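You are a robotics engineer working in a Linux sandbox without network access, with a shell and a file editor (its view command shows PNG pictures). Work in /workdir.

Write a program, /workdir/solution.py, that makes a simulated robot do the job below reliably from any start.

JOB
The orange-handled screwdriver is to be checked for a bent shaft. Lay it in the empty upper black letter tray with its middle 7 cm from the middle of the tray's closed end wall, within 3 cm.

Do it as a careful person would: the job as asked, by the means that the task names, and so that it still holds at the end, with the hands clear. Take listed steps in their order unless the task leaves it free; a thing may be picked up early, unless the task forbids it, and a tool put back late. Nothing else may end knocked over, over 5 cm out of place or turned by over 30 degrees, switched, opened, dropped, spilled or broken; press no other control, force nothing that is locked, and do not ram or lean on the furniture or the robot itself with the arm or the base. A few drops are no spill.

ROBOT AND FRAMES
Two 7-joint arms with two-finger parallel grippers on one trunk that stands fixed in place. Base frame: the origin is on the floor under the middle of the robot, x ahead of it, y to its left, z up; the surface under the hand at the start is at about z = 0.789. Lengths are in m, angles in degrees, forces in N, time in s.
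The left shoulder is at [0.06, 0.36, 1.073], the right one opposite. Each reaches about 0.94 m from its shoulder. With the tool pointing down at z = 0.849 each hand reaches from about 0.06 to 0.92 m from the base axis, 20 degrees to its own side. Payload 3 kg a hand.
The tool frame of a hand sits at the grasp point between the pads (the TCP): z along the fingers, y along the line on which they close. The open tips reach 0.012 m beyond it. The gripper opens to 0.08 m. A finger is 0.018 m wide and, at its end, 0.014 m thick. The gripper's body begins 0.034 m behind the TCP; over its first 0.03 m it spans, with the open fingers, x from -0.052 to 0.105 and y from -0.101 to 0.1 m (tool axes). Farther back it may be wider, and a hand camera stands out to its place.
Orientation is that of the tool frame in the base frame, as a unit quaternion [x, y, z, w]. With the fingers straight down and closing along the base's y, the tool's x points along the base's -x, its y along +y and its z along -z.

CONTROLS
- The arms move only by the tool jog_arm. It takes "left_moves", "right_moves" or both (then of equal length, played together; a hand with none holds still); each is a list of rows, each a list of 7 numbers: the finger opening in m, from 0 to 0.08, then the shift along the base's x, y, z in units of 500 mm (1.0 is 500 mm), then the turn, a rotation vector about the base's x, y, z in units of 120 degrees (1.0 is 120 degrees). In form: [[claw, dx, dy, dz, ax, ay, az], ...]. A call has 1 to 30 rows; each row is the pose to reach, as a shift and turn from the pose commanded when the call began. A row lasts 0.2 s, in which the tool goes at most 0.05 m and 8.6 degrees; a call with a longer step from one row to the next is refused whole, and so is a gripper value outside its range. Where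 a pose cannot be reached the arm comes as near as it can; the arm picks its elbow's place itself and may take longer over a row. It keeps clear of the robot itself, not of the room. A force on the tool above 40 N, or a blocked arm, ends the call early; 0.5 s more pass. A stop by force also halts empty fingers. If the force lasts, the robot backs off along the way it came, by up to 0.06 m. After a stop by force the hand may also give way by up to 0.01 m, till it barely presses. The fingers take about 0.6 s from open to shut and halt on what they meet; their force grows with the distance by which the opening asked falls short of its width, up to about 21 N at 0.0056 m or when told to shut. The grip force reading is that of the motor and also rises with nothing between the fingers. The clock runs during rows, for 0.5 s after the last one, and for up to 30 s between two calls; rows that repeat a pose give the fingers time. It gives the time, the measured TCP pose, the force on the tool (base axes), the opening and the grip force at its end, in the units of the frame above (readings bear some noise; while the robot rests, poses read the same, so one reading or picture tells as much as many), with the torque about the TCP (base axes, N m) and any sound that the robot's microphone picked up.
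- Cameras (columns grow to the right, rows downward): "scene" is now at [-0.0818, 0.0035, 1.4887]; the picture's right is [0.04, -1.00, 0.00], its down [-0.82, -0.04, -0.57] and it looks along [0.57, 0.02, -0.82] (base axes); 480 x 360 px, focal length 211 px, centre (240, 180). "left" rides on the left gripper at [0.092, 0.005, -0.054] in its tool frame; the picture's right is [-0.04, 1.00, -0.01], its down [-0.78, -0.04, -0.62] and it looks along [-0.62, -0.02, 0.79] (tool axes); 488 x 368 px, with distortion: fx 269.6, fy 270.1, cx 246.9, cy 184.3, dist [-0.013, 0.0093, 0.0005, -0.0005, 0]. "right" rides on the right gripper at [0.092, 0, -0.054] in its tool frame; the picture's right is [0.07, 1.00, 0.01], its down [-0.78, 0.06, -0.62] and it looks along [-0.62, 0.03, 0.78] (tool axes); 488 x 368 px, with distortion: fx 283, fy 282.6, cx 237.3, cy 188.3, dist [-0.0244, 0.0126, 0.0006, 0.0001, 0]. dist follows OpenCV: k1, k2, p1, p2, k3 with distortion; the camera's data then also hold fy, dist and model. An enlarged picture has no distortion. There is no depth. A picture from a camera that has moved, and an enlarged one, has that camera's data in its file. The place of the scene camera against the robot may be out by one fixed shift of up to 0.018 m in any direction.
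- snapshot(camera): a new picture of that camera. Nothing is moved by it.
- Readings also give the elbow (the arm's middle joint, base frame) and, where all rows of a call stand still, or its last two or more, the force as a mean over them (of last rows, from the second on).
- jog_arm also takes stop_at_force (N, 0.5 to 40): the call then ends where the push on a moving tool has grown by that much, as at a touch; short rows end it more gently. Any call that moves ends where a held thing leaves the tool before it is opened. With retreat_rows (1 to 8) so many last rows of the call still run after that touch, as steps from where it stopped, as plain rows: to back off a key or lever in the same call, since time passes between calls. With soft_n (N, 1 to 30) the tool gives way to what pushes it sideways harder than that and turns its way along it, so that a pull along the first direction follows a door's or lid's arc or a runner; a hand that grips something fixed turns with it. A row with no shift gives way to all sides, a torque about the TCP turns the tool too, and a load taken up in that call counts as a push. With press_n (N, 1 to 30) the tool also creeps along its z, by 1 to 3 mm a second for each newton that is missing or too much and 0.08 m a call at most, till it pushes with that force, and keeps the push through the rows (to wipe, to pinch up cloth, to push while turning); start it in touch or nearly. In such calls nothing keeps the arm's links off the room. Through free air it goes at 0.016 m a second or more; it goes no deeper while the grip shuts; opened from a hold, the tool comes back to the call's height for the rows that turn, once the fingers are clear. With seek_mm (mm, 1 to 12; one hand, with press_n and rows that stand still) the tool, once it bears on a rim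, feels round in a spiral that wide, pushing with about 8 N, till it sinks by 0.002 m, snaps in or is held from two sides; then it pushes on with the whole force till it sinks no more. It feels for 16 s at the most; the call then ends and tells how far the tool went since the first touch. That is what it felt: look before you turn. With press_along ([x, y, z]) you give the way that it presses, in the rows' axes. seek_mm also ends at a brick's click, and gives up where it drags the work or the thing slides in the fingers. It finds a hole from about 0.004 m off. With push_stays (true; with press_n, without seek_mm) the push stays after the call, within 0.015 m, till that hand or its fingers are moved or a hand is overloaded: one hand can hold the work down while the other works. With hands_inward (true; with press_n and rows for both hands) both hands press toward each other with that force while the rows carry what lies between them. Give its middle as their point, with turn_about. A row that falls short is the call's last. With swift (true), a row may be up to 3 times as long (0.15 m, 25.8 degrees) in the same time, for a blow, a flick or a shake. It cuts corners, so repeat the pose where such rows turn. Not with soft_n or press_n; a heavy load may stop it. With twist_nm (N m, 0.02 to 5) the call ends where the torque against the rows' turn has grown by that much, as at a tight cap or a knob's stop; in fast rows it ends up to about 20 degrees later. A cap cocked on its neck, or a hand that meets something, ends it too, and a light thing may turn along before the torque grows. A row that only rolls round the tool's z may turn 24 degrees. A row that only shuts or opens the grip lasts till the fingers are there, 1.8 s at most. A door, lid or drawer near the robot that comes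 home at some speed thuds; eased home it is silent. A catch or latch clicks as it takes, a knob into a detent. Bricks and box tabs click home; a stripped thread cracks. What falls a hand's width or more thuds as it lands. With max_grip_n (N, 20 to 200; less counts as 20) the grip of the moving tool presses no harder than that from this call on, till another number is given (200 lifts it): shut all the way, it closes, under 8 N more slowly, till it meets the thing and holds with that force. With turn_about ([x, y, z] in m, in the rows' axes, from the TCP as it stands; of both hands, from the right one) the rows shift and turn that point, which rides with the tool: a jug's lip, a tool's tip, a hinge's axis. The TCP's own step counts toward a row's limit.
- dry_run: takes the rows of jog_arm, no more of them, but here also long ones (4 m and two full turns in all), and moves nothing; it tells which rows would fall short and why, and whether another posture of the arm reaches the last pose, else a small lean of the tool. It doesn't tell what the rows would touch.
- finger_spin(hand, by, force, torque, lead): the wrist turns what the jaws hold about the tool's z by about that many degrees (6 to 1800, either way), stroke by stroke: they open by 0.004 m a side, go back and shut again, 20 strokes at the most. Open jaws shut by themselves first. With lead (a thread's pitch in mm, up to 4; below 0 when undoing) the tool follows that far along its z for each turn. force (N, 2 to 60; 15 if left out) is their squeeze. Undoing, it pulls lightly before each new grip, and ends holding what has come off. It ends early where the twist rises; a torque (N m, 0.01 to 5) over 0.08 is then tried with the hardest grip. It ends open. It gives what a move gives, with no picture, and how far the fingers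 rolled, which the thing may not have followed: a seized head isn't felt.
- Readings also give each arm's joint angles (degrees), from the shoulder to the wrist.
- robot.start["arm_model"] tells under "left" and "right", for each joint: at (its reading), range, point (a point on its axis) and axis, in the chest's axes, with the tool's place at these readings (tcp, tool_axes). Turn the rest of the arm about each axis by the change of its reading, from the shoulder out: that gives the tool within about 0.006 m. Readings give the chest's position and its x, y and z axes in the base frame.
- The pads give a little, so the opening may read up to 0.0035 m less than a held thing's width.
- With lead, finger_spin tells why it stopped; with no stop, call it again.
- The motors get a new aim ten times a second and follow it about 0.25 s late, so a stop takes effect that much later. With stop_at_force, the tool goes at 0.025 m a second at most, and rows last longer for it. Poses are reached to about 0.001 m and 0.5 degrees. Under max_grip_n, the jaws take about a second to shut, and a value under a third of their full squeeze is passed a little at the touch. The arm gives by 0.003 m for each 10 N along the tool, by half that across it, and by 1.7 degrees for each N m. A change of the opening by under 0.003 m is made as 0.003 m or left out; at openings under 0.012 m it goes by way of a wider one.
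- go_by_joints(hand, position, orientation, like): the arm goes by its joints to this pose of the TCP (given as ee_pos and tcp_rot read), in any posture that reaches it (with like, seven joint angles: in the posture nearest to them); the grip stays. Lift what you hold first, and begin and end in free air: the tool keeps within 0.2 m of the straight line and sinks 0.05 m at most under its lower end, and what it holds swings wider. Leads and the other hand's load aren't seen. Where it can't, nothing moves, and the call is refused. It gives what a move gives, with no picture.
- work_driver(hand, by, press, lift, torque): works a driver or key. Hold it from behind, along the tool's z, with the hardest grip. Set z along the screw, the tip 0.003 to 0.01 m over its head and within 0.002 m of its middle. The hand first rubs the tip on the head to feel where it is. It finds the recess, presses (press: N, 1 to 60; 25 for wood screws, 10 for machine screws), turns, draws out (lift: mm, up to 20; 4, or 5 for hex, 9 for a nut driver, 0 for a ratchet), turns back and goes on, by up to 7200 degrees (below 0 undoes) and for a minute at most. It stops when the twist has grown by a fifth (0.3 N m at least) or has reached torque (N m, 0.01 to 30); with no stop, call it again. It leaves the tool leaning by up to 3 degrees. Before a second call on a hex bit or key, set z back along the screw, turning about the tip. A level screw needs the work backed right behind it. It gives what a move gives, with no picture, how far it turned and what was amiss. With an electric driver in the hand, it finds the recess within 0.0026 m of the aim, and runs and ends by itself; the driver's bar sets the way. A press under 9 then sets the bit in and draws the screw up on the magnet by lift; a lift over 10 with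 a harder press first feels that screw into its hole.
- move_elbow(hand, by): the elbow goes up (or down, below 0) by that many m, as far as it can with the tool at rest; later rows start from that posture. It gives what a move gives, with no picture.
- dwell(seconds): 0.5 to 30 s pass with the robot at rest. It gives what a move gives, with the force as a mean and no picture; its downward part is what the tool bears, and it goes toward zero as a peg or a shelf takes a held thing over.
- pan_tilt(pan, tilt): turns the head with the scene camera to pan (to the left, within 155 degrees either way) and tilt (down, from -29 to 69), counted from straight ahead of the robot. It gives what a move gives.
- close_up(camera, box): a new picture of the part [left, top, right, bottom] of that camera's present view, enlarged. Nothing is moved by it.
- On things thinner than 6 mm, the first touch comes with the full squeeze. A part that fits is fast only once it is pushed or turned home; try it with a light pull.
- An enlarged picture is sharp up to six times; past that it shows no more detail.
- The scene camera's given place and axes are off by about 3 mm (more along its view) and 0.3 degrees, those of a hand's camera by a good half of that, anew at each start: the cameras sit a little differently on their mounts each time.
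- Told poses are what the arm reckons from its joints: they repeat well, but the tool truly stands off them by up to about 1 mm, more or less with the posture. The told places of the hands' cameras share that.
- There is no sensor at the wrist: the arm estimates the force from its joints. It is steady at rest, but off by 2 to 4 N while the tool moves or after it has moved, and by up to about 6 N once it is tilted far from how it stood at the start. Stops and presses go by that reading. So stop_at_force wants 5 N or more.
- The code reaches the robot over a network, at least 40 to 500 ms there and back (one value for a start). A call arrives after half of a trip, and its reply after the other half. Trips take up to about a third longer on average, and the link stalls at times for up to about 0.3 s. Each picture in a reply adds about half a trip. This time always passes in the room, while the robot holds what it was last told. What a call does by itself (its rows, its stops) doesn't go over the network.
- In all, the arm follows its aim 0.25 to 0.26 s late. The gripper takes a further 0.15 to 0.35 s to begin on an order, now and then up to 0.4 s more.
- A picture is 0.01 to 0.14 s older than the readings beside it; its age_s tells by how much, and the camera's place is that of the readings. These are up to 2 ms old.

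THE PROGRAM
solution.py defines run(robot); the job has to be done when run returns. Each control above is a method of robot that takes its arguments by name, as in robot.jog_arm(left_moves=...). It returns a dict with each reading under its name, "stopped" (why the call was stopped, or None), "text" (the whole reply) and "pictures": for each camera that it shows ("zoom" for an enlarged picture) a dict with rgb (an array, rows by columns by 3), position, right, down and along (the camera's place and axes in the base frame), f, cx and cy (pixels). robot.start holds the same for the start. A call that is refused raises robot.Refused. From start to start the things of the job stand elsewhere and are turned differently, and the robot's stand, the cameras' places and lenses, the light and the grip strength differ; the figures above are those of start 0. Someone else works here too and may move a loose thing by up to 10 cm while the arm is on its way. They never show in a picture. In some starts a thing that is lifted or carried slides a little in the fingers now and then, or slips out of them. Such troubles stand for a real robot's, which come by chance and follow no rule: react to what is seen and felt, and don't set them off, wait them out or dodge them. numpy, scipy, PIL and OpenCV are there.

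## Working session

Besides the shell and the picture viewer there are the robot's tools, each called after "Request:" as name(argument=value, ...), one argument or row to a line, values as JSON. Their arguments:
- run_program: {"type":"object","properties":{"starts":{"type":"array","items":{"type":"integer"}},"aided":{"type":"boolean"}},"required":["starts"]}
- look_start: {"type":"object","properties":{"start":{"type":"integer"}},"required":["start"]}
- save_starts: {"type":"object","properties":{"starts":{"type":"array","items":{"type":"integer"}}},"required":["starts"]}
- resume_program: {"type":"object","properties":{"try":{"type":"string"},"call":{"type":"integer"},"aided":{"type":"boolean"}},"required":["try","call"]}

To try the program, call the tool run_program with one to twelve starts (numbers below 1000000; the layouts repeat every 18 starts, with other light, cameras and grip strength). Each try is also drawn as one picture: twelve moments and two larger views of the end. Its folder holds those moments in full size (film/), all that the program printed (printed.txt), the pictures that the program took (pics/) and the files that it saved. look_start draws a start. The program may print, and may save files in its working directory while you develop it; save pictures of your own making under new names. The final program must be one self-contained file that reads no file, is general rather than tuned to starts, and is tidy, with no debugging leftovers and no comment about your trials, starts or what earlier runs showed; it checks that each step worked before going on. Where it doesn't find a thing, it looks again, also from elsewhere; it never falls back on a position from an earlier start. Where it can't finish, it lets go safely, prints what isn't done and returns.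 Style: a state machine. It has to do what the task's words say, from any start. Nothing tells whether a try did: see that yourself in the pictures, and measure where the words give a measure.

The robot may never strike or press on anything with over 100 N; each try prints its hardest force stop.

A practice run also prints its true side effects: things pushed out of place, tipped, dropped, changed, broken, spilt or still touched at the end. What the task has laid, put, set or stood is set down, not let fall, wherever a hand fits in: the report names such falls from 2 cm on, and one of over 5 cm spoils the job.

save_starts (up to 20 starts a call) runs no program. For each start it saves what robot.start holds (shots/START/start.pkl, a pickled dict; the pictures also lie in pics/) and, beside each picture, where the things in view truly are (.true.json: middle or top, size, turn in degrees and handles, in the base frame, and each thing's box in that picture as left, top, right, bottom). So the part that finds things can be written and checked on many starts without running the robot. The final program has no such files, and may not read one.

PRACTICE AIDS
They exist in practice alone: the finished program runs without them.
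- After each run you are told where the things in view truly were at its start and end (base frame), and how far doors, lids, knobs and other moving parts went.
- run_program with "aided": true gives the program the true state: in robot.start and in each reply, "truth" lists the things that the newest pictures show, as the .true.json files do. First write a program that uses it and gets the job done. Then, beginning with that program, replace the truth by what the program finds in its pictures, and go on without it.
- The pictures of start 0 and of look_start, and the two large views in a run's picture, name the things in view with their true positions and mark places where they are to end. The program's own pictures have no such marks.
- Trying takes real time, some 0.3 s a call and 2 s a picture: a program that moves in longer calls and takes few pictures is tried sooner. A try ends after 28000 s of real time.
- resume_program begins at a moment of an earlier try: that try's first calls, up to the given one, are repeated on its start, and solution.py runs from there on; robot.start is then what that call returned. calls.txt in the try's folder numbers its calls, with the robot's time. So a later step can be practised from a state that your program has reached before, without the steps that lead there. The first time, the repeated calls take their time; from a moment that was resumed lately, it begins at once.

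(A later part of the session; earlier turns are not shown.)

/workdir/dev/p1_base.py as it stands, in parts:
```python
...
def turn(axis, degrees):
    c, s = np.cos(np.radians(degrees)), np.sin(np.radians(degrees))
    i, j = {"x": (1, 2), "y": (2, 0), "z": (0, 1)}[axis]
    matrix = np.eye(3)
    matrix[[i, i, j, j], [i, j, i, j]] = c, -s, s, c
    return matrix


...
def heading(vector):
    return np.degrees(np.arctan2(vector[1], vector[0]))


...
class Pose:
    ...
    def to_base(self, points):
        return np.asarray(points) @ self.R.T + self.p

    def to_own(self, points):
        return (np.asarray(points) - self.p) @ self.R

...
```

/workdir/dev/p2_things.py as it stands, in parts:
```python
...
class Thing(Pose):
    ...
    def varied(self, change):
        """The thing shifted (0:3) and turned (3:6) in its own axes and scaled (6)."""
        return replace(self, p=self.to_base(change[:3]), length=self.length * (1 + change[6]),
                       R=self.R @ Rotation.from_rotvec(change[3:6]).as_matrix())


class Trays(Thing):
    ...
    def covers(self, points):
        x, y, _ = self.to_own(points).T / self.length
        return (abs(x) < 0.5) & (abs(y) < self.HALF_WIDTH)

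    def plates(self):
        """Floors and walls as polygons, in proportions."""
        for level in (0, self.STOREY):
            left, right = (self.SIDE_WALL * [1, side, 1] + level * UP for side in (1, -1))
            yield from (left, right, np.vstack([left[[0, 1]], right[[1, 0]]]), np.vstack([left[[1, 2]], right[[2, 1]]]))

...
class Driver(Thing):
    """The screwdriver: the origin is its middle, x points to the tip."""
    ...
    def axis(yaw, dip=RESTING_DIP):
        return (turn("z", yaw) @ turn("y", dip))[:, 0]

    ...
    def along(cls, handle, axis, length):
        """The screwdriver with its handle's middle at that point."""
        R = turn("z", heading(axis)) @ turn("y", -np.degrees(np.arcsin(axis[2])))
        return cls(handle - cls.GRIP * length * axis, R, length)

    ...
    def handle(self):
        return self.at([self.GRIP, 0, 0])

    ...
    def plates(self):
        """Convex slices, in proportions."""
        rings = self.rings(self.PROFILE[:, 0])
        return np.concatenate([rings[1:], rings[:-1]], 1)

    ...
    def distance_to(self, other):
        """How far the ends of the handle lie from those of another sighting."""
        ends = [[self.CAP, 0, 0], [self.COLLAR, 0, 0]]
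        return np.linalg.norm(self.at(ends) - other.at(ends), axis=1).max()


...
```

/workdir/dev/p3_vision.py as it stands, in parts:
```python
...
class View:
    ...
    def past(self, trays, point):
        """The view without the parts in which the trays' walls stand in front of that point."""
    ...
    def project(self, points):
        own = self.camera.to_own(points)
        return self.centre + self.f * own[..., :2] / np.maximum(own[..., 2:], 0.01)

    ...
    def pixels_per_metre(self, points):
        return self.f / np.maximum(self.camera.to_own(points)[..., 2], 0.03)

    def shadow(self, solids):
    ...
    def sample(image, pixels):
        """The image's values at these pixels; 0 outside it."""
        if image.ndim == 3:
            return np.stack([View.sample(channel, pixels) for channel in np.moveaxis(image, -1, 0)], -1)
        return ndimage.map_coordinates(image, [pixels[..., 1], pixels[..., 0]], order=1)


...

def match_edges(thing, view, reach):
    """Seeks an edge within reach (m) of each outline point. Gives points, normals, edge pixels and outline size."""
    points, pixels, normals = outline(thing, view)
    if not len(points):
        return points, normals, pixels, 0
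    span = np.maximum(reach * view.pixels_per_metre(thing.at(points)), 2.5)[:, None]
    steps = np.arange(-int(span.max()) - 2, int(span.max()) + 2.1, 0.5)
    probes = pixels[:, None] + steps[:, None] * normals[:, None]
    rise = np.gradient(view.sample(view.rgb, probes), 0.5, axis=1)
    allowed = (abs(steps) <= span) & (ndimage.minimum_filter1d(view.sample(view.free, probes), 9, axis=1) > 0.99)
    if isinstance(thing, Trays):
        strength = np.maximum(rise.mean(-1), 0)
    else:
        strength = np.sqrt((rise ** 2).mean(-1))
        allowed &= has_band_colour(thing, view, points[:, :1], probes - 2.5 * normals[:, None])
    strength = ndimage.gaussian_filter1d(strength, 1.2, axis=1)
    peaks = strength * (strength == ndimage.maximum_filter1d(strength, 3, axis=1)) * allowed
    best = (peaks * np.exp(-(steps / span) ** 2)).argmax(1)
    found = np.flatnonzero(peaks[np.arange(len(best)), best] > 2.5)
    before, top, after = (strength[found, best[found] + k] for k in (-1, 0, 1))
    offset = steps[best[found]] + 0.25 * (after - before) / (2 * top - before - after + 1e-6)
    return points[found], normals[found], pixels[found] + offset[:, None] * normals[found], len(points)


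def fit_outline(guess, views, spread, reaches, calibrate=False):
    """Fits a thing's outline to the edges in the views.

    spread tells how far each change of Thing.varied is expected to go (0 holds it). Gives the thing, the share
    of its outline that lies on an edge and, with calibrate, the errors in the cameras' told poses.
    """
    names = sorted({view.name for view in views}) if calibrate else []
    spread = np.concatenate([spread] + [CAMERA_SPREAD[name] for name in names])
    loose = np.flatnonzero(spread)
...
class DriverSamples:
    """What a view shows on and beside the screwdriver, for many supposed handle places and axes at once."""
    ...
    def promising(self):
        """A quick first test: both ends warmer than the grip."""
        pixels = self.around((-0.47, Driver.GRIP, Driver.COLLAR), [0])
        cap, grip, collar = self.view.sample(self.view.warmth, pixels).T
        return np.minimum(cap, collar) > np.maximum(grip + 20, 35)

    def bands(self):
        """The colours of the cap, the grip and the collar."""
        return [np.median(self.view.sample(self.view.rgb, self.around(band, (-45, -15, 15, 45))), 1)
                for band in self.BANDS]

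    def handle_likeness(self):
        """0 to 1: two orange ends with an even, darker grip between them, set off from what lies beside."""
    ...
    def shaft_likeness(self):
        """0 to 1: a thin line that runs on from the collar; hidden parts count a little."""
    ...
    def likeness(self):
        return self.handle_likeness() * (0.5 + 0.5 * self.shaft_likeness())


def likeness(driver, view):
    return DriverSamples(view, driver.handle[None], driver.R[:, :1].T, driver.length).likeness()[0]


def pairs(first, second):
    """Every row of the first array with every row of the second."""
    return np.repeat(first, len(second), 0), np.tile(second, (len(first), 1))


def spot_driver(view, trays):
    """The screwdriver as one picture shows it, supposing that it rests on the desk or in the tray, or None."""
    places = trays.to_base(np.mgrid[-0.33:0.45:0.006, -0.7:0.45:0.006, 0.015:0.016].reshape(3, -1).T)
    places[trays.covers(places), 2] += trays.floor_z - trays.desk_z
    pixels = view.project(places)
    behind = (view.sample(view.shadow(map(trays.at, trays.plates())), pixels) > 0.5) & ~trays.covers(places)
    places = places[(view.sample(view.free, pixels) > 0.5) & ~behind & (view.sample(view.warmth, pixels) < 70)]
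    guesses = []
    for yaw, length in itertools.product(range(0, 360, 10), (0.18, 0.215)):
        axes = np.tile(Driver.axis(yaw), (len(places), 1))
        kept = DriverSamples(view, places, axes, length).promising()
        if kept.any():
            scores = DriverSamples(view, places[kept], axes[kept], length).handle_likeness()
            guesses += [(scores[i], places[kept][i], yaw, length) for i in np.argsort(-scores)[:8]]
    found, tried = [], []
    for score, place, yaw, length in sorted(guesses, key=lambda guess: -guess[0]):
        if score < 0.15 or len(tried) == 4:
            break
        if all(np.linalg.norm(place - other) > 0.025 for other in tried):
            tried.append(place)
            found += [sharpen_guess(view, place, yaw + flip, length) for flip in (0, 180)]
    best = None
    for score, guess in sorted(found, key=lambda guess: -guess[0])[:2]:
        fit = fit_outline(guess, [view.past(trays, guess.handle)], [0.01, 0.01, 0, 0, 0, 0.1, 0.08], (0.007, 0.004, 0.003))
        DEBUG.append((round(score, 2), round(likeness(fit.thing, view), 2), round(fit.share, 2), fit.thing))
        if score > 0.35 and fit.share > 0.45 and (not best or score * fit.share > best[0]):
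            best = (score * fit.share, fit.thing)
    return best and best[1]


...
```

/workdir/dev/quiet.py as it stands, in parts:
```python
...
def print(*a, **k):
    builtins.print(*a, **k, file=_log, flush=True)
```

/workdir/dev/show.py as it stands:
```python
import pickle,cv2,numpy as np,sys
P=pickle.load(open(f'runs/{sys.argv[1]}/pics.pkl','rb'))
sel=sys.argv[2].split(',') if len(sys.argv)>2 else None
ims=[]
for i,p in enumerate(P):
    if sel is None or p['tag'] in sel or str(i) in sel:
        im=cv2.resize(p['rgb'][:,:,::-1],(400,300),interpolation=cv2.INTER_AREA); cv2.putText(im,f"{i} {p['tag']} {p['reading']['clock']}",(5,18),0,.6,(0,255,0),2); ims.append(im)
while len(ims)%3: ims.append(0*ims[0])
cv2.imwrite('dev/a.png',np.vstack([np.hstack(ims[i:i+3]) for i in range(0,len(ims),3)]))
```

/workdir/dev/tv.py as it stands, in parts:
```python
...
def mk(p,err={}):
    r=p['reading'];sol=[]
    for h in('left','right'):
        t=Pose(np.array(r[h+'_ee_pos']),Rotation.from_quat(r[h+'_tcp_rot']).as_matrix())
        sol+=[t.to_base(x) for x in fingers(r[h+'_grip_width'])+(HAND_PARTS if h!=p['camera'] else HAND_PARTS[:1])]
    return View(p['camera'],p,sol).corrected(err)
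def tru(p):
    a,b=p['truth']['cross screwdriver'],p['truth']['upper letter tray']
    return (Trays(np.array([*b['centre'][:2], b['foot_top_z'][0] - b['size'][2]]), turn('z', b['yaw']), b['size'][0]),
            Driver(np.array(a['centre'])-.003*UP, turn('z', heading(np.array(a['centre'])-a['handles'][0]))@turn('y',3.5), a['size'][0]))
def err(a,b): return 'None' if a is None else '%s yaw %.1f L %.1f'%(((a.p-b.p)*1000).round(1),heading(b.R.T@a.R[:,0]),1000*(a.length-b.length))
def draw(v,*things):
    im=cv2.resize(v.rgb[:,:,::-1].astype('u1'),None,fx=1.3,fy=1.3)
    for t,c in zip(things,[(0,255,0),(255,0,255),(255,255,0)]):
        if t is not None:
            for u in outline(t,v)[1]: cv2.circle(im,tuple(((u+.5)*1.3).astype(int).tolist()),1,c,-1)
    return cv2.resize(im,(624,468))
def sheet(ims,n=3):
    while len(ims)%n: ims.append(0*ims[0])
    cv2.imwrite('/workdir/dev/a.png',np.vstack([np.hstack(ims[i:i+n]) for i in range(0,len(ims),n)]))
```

View /workdir/start0/pics/000_scene.png

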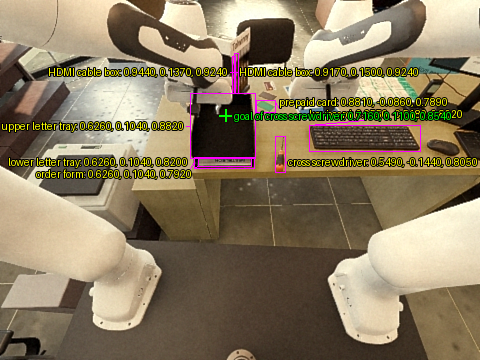

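View /workdir/dev/a.png

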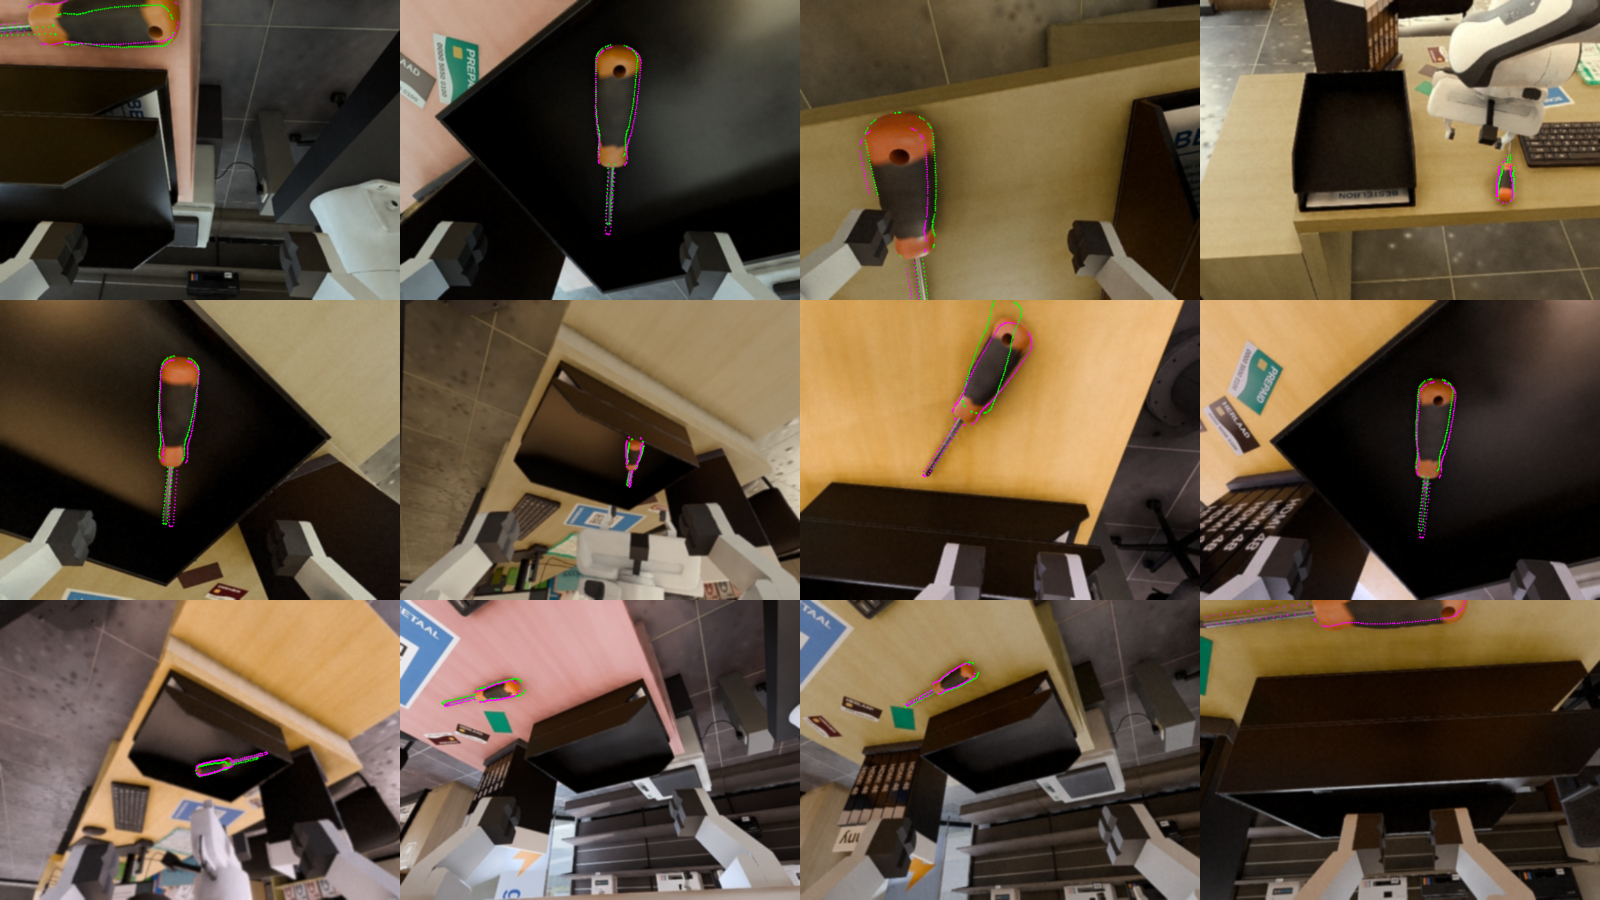

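```bash
cd /workdir && cat shots/0/pics/*scene*.true.json | head -120; ls shots/0 shots/0/pics
```

```text
{"time_s": 0.0, "things": [{"name": "cross screwdriver", "centre": [0.549, -0.144, 0.805], "size": [0.211, 0.035, 0.032], "yaw": -9.0, "tilt": 0, "foot_top_z": [0.789, 0.821], "handles": [[0.491, -0.135, 0.804]], "box": [275, 136, 285, 172]}, {"name": "upper letter tray inside", "top": [0.626, 0.104, 0.854], "size": [0.322, 0.232], "yaw": 4.0}, {"name": "upper letter tray", "centre": [0.626, 0.104, 0.882], "size": [0.332, 0.245, 0.062], "yaw": 4.0, "tilt": 0, "foot_top_z": [0.851, 0.913], "box": [190, 93, 255, 158]}, {"name": "lower letter tray", "centre": [0.626, 0.104, 0.82], "size": [0.332, 0.245, 0.062], "yaw": 4.0, "tilt": 0, "foot_top_z": [0.789, 0.851], "box": [194, 157, 254, 168]}, {"name": "order form", "centre": [0.626, 0.104, 0.792], "corners": [[0.773, 0.222, 0.793], [0.466, 0.203, 0.793], [0.479, -0.014, 0.792], [0.787, 0.005, 0.792]], "top_z": 0.793, "own_corners": [[0.787, 0.005, 0.792], [0.773, 0.222, 0.793], [0.466, 0.203, 0.793], [0.479, -0.014, 0.792]], "lies_open": 1.0, "box": [198, 158, 251, 166]}, {"name": "keyboard", "centre": [0.655, -0.518, 0.802], "size": [0.457, 0.14, 0.027], "yaw": -88.0, "tilt": 0, "foot_top_z": [0.789, 0.816], "box": [309, 125, 420, 151]}, {"name": "HDMI cable box", "centre": [0.917, 0.15, 0.924], "size": [0.156, 0.027, 0.218], "yaw": 64.0, "tilt": 0, "foot_top_z": [0.815, 1.033], "box": [232, 56, 235, 93]}, {"name": "prepaid card", "centre": [0.881, -0.086, 0.789], "size": [0.089, 0.056, 0.001], "yaw": -127.0, "tilt": 180, "foot_top_z": [0.789, 0.79], "box": [256, 100, 275, 112]}, {"name": "HDMI cable box", "centre": [0.944, 0.137, 0.924], "size": [0.156, 0.027, 0.218], "yaw": 64.0, "tilt": 0, "foot_top_z": [0.815, 1.033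], "box": [234, 53, 238, 93]}]}shots/0:
pics
start.pkl

shots/0/pics:
000_left.json
000_left.png
000_left.true.json
000_right.json
000_right.png
000_right.true.json
000_scene.json
000_scene.png
000_scene.true.json
```

```bash
cd /workdir && cat > dev/t4.py <<'EOF'
exec(open('/workdir/dev/tv.py').read())
ims=[]
for d,i in (('006_start9',1),('006_start8',1),('006_start17',1),('006_start12',9),('006_start8',8),('006_start2',5),('006_start3',3),('006_start17',5),('006_start16',1)):
    P=pickle.load(open(f'runs/{d}/pics.pkl','rb')); g=lambda t:next((p for p in P if p['tag']==t),None)
    T,D=tru(P[0]); vs=[mk(g(t)) for t in('area','l1','r1','r2') if g(t)]
    t,sh,s=fit_outline(T,vs,[.03,.03,.03,0,0,.1,.06],(.02,.01,.005),True)
    p=P[i]; v=mk(p,s); D=tru(p)[1]
    f=fit_outline(D,[v.past(t,D.handle)],[0.01, 0.01, 0, 0, 0, 0.1, 0.08], (0.007, 0.004, 0.003))
    S=DriverSamples(v,f.thing.handle[None],f.thing.R[:,:1].T,f.thing.length)
    print(d,i,p['tag'],err(f.thing,D),round(f.share,2),S.promising(),S.handle_likeness().round(2),S.shaft_likeness().round(2),[b[0].round() for b in S.bands()])
    c=v.project(D.p); w=0.14*v.pixels_per_metre(D.p)
    M=np.array([[200/w,0,200-200/w*c[0]],[0,200/w,200-200/w*c[1]]]); ims.append(cv2.warpAffine(p['rgb'][:,:,::-1].copy(),M,(400,400),flags=cv2.INTER_CUBIC))
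sheet(ims,3)
EOF
python3 dev/t4.py
```

```text
006_start9 1 area [-2.9  0.3  0.2] yaw -0.8 L 3.0 0.94 [ True] [0.48] [0.39] [array([190.,  92.,  47.], dtype=float32), array([65., 51., 41.], dtype=float32), array([200., 114.,  75.], dtype=float32)]
006_start8 1 area [-0.4  0.2  0. ] yaw -0.2 L 2.6 0.95 [ True] [0.57] [0.91] [array([164.,  72.,  22.], dtype=float32), array([68., 52., 42.], dtype=float32), array([189., 107.,  67.], dtype=float32)]
006_start17 1 area [-2.9  0.1  0.2] yaw -0.7 L 2.6 0.87 [ True] [0.54] [0.37] [array([161.,  80.,  39.], dtype=float32), array([70., 52., 40.], dtype=float32), array([168., 112.,  81.], dtype=float32)]
006_start12 9 nudge2 [-0.8 -2.1  0.1] yaw 1.8 L -1.2 1.0 [ True] [0.5] [1.] [array([187., 108.,  61.], dtype=float32), array([57., 46., 41.], dtype=float32), array([175., 102.,  53.], dtype=float32)]
006_start8 8 low [-1.7  1.6  0.1] yaw -0.2 L -1.6 0.96 [ True] [0.65] [0.81] [array([173.,  75.,  11.], dtype=float32), array([57., 45., 36.], dtype=float32), array([187., 114.,  75.], dtype=float32)]
006_start2 5 r1 [-4.1  1.4  0.3] yaw -0.7 L -1.0 0.84 [False] [0.] [1.] [array([0., 0., 0.], dtype=float32), array([0., 0., 0.], dtype=float32), array([218., 136.,  55.], dtype=float32)]
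006_start3 3 ssd [-3.3 -0.8  0.2] yaw -1.0 L 2.2 0.96 [ True] [0.62] [0.79] [array([150.,  78.,  43.], dtype=float32), array([43., 39., 37.], dtype=float32), array([142.,  80.,  50.], dtype=float32)]
006_start17 5 r1 [ 0.1 -1.5 -0. ] yaw -0.4 L 2.7 0.96 [ True] [0.55] [0.45] [array([158.,  75.,  43.], dtype=float32), array([45., 34., 28.], dtype=float32), array([146.,  82.,  48.], dtype=float32)]
006_start16 1 area [-9.6  3.1  0.6] yaw 0.2 L 2.1 0.92 [ True] [0.2] [0.44] [array([206., 130.,  96.], dtype=float32), array([104.,  78.,  65.], dtype=float32), array([200., 151., 133.], dtype=float32)]
```

View /workdir/dev/a.png

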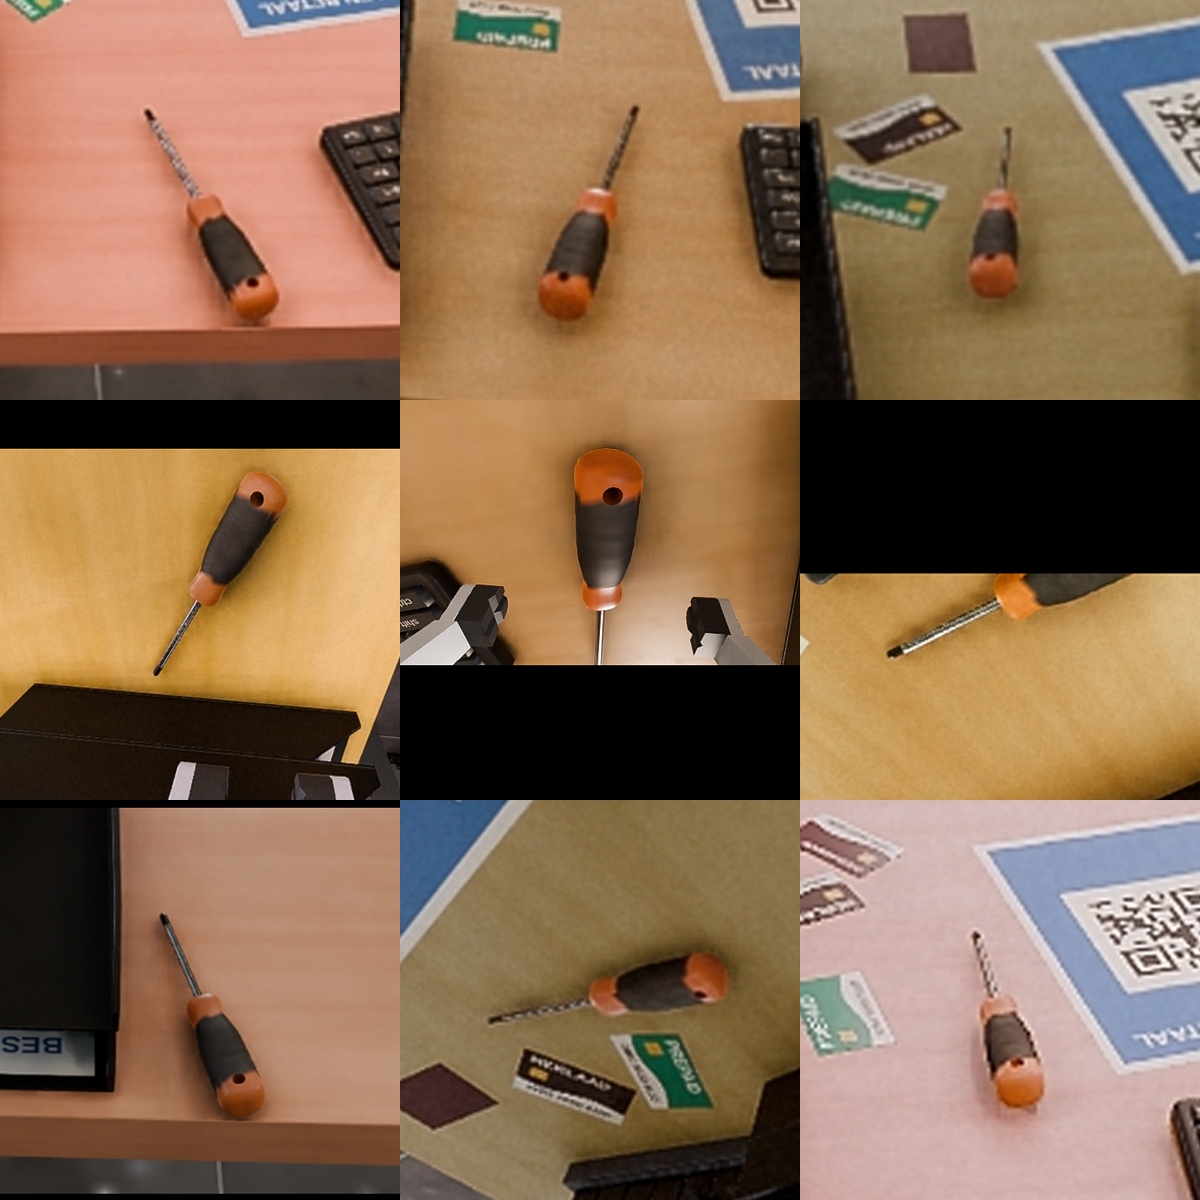

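```bash
cd /workdir && python3 - <<'EOF'
s=open('dev/p3_vision.py').read()
i=s.index('def spot_driver(view, trays):')
s=s[:i]+'''def spot_driver(view, trays, length=None):
    """The screwdriver as one picture shows it, supposing that it rests on the desk or in the tray, or None."""
    places = trays.to_base(np.mgrid[-0.33:0.45:0.006, -0.7:0.45:0.006, 0.015:0.016].reshape(3, -1).T)
    places[trays.covers(places), 2] += trays.floor_z - trays.desk_z
    pixels = view.project(places)
    behind = (view.sample(view.shadow(map(trays.at, trays.plates())), pixels) > 0.5) & ~trays.covers(places)
    places = places[(view.sample(view.free, pixels) > 0.5) & ~behind & (view.sample(view.warmth, pixels) < 70)]
    sizes = [length] if length else [0.175, 0.2, 0.225]
    guesses = []
    for yaw, size in itertools.product(range(0, 360, 10), sizes):
        axes = np.tile(Driver.axis(yaw), (len(places), 1))
        kept = DriverSamples(view, places, axes, size).promising()
        if kept.any():
            scores = DriverSamples(view, places[kept], axes[kept], size).handle_likeness()
            guesses += [(scores[i], Driver.along(places[kept][i], axes[0], size)) for i in np.argsort(-scores)[:12]]
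    distinct = []
    for score, guess in sorted(guesses, key=lambda guess: -guess[0]):
        if score > 0.12 and len(distinct) < 16 and all(guess.distance_to(other) > 0.02 for other in distinct):
            distinct.append(guess)
    guesses = [sharpen_guess(view, guess, size) for guess in distinct for size in sizes]
    fits = [settle_driver(guess, [view], trays, sized=bool(length))
            for score, guess in sorted(guesses, key=lambda guess: -guess[0])[:3 + 2 * len(sizes)] if score > 0.22]
    DEBUG[:] = [(round(likeness(fit.thing, view), 2), round(fit.share, 2), fit.thing) for fit in fits]
    fits = [fit for fit in fits if fit.share > 0.65 and likeness(fit.thing, view) > 0.12]
    return max(fits, key=lambda fit: fit.share + 0.2 * likeness(fit.thing, view)).thing if fits else None


def sharpen_guess(view, guess, length):
    """The likest resting screwdriver of that length near a rough guess, with its likeness."""
    yaw = heading(guess.R[:, 0])
    shifts = np.mgrid[-0.008:0.009:0.004, -0.004:0.005:0.002, 0:1].reshape(3, -1).T @ turn("z", yaw).T
    handles, axes = pairs(guess.handle + shifts, [Driver.axis(yaw + by) for by in np.arange(-12, 13, 1.5)])
    scores = DriverSamples(view, handles, axes, length).likeness()
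    return scores.max(), Driver.along(handles[scores.argmax()], axes[scores.argmax()], length)


def settle_driver(guess, views, trays, sized=True, resting=True):
    """Fits the screwdriver near a guess; sized holds its length, resting its height and dip."""
    spread = [0.01, 0.01, 0 if resting else 0.01, 0, 0 if resting else 0.1, 0.1, 0 if sized else 0.08]
    return fit_outline(guess, [view.past(trays, guess.handle) for view in views], spread, (0.008, 0.005, 0.003, 0.003))

DEBUG = []
'''
open('dev/p3_vision.py','w').write(s)
EOF
cat > dev/t1.py <<'EOF'
exec(open('/workdir/dev/tv.py').read())
import multiprocessing as mp
def one(d):
    out=[]
    P=pickle.load(open(d,'rb')); g=lambda t:next((p for p in P if p['tag']==t),None)
    T,D=tru(P[0]); vs=[mk(g(t)) for t in('area','l1','r1') if g(t)]
    t,sh,s=fit_outline(T,vs,[.03,.03,0,0,0,.1,.06],(.02,.01,.005),True)
    for i,p in enumerate(P):
        if p['tag'] in('area','ssd','r1','hover','low','done','donel','nudge2') and i<(14 if 't14' in d or 't9' in d else 20):
            D=tru(p)[1]
            v=mk(p,s); t0=time.process_time(); x=spot_driver(v,t,None if p['tag'] in('area','ssd','hover') else D.length); t0=time.process_time()-t0
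            ok=x is not None and x.distance_to(D)<0.007
            if ok: out.append((p['tag'],[*(D.to_own(x.p)[:2]*1000),heading(D.R.T@x.R[:,0]),1000*(x.length-D.length),*[y[:2] for y in DEBUG if y[2] is x][0],max([y[1] for y in DEBUG if y[2].distance_to(D)>0.03]+[0]),t0]))
            else: print(d[9:-9],i,p['tag'],err(x,D),[y[:2] for y in DEBUG][:4]); out.append(('bad',draw(v,x,D)))
    return out
cnt={}
for o in mp.Pool(2).map(one,sorted(glob.glob('runs/00[56]*/pics.pkl'))):
    for k,v in o: cnt.setdefault(k,[]).append(v)
bad=cnt.pop('bad')
for k,v in cnt.items(): v=np.array(v); print(k,len(v),v.mean(0).round(2),v.std(0).round(2)[:4],v.min(0)[4:6].round(2),v.max(0)[6].round(2))
sheet([cv2.resize(b,(400,300)) for b in bad[:12]],4)
EOF
export OMP_NUM_THREADS=1; time python3 dev/t1.py
```

```text
start12 1 area [-7.  -0.   2.2] yaw -0.2 L 2.2 [(0.46, 0.96), (0.5, 0.76), (0.45, 0.95), (0.5, 0.76)]
start12 3 ssd [-6.7 -0.6  2. ] yaw -0.7 L 1.5 [(0.76, 0.96), (0.76, 0.96), (0.56, 0.91), (0.57, 0.91)]
start12 10 hover [-4.4 -3.9  2.3] yaw 2.0 L 3.4 [(0.49, 0.99), (0.65, 0.98), (0.37, 0.75), (0.45, 0.56)]
start16 1 area [-6.9  3.  -1.4] yaw 0.2 L -0.2 [(0.29, 0.67), (0.19, 0.92), (0.2, 0.92), (0.0, 0.61)]
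start16 3 ssd [-6.9  2.4 -1.1] yaw -0.4 L 2.0 [(0.4, 0.92), (0.4, 0.92), (0.28, 0.5), (0.41, 0.92)]
start3 18 donel [-6.1  7.7  0.5] yaw -1.9 L 0.0 [(0.8, 0.72), (0.0, 0.3), (0.0, 0.3), (0.22, 0.33)]
start9 9 area [-7.   2.9  0.6] yaw 2.9 L -3.6 [(0.28, 0.5), (0.15, 0.46), (0.09, 0.62), (0.36, 0.63)]
start0 8 low [-6.2  8.  -1.6] yaw 1.3 L 0.0 [(0.5, 0.83), (0.46, 0.54), (0.29, 0.49), (0.3, 0.26)]
start0 9 area [-7.4 -6.1  1.7] yaw -4.3 L -8.8 [(0.41, 0.82), (0.41, 0.82), (0.41, 0.82), (0.42, 0.82)]
start17 1 area [ 80.  138.5  -0.5] yaw -147.1 L -2.7 [(0.24, 0.57), (0.17, 0.65), (0.21, 0.62), (0.29, 0.5)]
start2 1 area [ 0.5 -5.8 -2.8] yaw -1.3 L -24.0 [(0.47, 0.85), (0.39, 0.49), (0.49, 0.85), (0.31, 0.54)]
start2 5 r1 None [(0.19, 0.07), (0.3, 0.36), (0.22, 0.27), (0.3, 0.38)]
start2 8 low None [(0.34, 0.18), (0.31, 0.13), (0.19, 0.39), (0.26, 0.08)]
start2 9 area [ 0.  -4.  -2.6] yaw 0.5 L -18.2 [(0.54, 0.9), (0.58, 0.91), (0.34, 0.96), (0.55, 0.91)]
start2 18 donel [-3.1 -6.1 -2.3] yaw -0.2 L 0.0 [(0.82, 0.78), (0.82, 0.78), (0.82, 0.78), (0.0, 0.25)]
start8 15 donel [-3.6 10.9 -1.8] yaw -0.3 L 0.0 [(0.16, 0.68), (0.7, 0.65), (0.27, 0.39), (0.0, 0.25)]
area 9 [-2.24 -0.31 -0.59  2.41  0.46  0.91  0.64  2.37] [1.75 1.99 0.31 1.89] [0.33 0.84] 0.76
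ssd 11 [-1.88 -1.05 -0.59  2.85  0.58  0.94  0.38  1.44] [1.51 2.15 0.4  1.15] [0.48 0.86] 0.74
r1 12 [-2.25 -0.62 -0.47  0.    0.42  0.95  0.58  0.8 ] [1.53 1.54 0.75 0.  ] [0.21 0.88] 0.78
nudge2 4 [-1.64  0.79  1.46  0.    0.57  0.98  0.76  0.62] [1.51 0.65 0.31 0.  ] [0.49 0.96] 0.84
hover 13 [-1.37  0.04 -0.03  1.65  0.62  0.98  0.48  1.49] [1.41 1.52 1.34 1.74] [0.47 0.94] 0.79
low 12 [-2.45  0.25  0.32  0.    0.63  0.96  0.48  0.53] [1.79 1.73 1.5  0.  ] [0.37 0.92] 0.64
done 9 [-1.59 -0.01 -0.21  0.    0.76  0.86  0.54  0.54] [2.1  1.63 1.16 0.  ] [0.6 0.7] 0.61
donel 6 [-3.07 -0.21 -0.25  0.    0.75  0.79  0.47  0.72] [0.99 1.73 1.33 0.  ] [0.65 0.66] 0.52
real	0m58.702s
user	1m52.983s
sys	0m1.036s
```

View /workdir/dev/a.png

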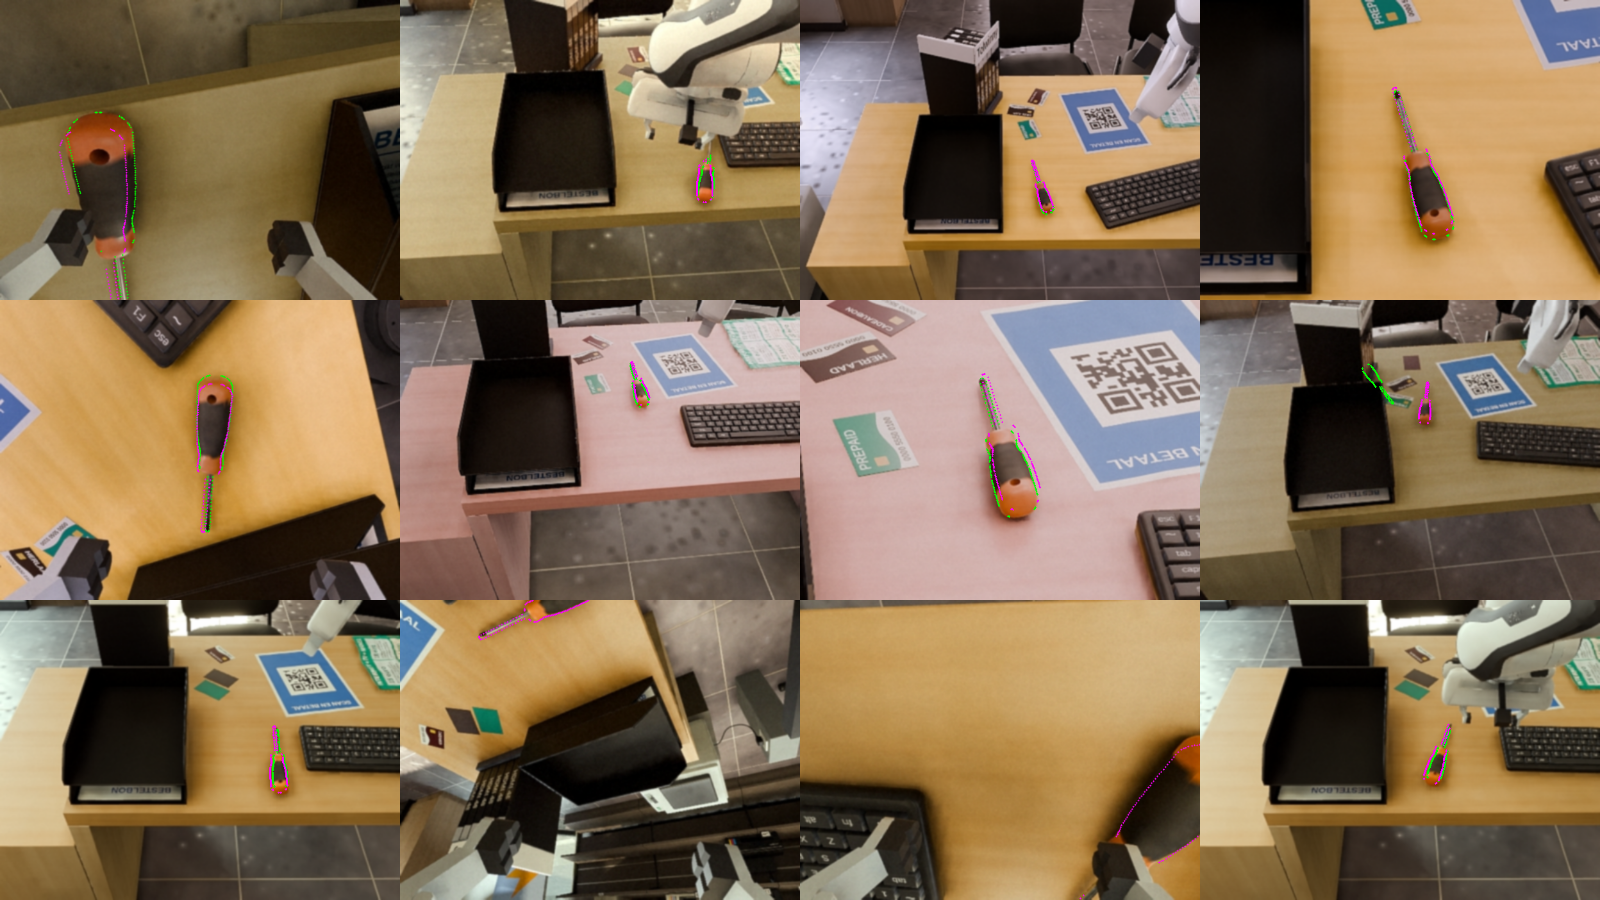

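```bash
cd /workdir && cat > dev/t5.py <<'EOF'
import sys
src=open('/workdir/dev/tv.py').read()
exec(src)
p3=open('/workdir/dev/p3_vision.py').read()
data=[]
for d in sorted(glob.glob('runs/00[56]*/pics.pkl')):
    P=pickle.load(open(d,'rb')); g=lambda t:next((p for p in P if p['tag']==t),None)
    T,D=tru(P[0]); vs=[mk(g(t)) for t in('area','l1','r1') if g(t)]
    t,sh,s=fit_outline(T,vs,[.03,.03,0,0,0,.1,.06],(.02,.01,.005),True)
    print(d[9:-9],err(t,T),round(sh,2))
    for i,p in enumerate(P):
        if p['tag'] in('ssd','r1','hover','done','donel') and i<(14 if 't14' in d or 't9' in d else 20): data.append((p['tag'],mk(p,s),tru(p)[1],t))
for name,expr in (('lin','view.sample(view.rgb, probes)'),('sqrt','20*np.sqrt(view.sample(view.rgb, probes)+4)'),('log','120*np.log(view.sample(view.rgb, probes)+30)')):
    i=p3.index('def match_edges'); j=p3.index('def fit_outline')
    exec(p3[i:j].replace('np.gradient(view.sample(view.rgb, probes)','np.gradient('+expr))
    cnt={}; rng=np.random.default_rng(0)
    for tag,v,D,t in data:
      for k in range(2):
        f=settle_driver(D.varied(rng.normal(size=7)*[.003,.003,0,0,0,.03,0]),[v],t); x=f.thing
        cnt.setdefault(tag,[]).append([*(D.to_own(x.p)[:2]*1000),heading(D.R.T@x.R[:,0]),f.share])
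    for k,v in cnt.items(): v=np.array(v); print(name,k,len(v),v.mean(0).round(2),v.std(0).round(2),v.min(0)[3].round(2))
EOF
export OMP_NUM_THREADS=1; time python3 dev/t5.py; python3 dev/show.py 006_start14 gripped,lifted,over,overl,overs,hover,low,l1,r1; cp dev/a.png dev/b.png; python3 dev/show.py 006_start7 gripped,lifted,over,overl,overs,low
```

```text
start1 [ 0.5 -1.4  0. ] yaw -0.3 L -0.3 0.96
start0 [-0.9  0.1  0. ] yaw -0.3 L 2.2 0.97
start12 [-3.   0.1  0. ] yaw -0.6 L -0.2 0.99
start14 [-1.9  1.1  0. ] yaw -0.1 L -0.2 0.98
start15 [ 0.3 -0.2  0. ] yaw -0.2 L -0.7 0.99
start16 [-1.3 -0.4  0. ] yaw -0.1 L -0.9 0.98
start17 [-0.2 -1.2  0. ] yaw -0.4 L -0.1 0.97
start2 [-3.5 -2.2  0. ] yaw 0.2 L -2.2 0.96
start3 [-1.8 -0.8  0. ] yaw 0.1 L -0.6 0.97
start6 [-1.9  2.4  0. ] yaw 0.5 L -1.1 0.97
start7 [-2.7  1.6  0. ] yaw -0.3 L -1.8 0.96
start8 [ 0.  -0.8  0. ] yaw -0.3 L -1.1 0.97
start9 [-1.3 -0.6  0. ] yaw 0.3 L -2.0 0.97
lin ssd 26 [-3.86 -0.52 -0.59  0.93] [1.98 2.25 0.39 0.03] 0.84
lin r1 26 [-2.52 -0.76 -0.21  0.93] [2.87 1.49 0.68 0.07] 0.68
lin hover 28 [-2.07  0.11  0.19  0.95] [1.43 1.53 1.32 0.09] 0.63
lin done 18 [-1.87  0.05 -0.2   0.85] [2.01 1.66 1.2  0.09] 0.68
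lin donel 18 [-2.79  0.35 -0.16  0.77] [2.75 1.77 1.17 0.09] 0.6
sqrt ssd 26 [-4.13 -0.5  -0.56  0.93] [2.18 2.24 0.38 0.04] 0.77
sqrt r1 26 [-2.15 -0.61 -0.14  0.92] [2.75 1.38 0.7  0.05] 0.77
sqrt hover 28 [-1.77  0.1   0.15  0.96] [1.45 1.46 1.28 0.06] 0.7
sqrt done 18 [-1.49  0.06 -0.15  0.92] [2.52 1.69 1.18 0.06] 0.79
sqrt donel 18 [-1.93 -0.1  -0.09  0.82] [4.05 1.83 1.33 0.1 ] 0.53
log ssd 26 [-4.03 -0.48 -0.54  0.94] [2.03 2.23 0.36 0.03] 0.88
log r1 26 [-2.25 -0.59 -0.13  0.92] [2.43 1.31 0.63 0.04] 0.84
log hover 28 [-1.82  0.1   0.14  0.96] [1.45 1.44 1.27 0.05] 0.72
log done 18 [-1.68  0.07 -0.13  0.93] [2.56 1.7  1.2  0.05] 0.85
log donel 18 [-2.02 -0.17 -0.16  0.81] [3.87 1.83 1.31 0.09] 0.55
real	0m16.342s
user	0m15.930s
sys	0m0.404s
```

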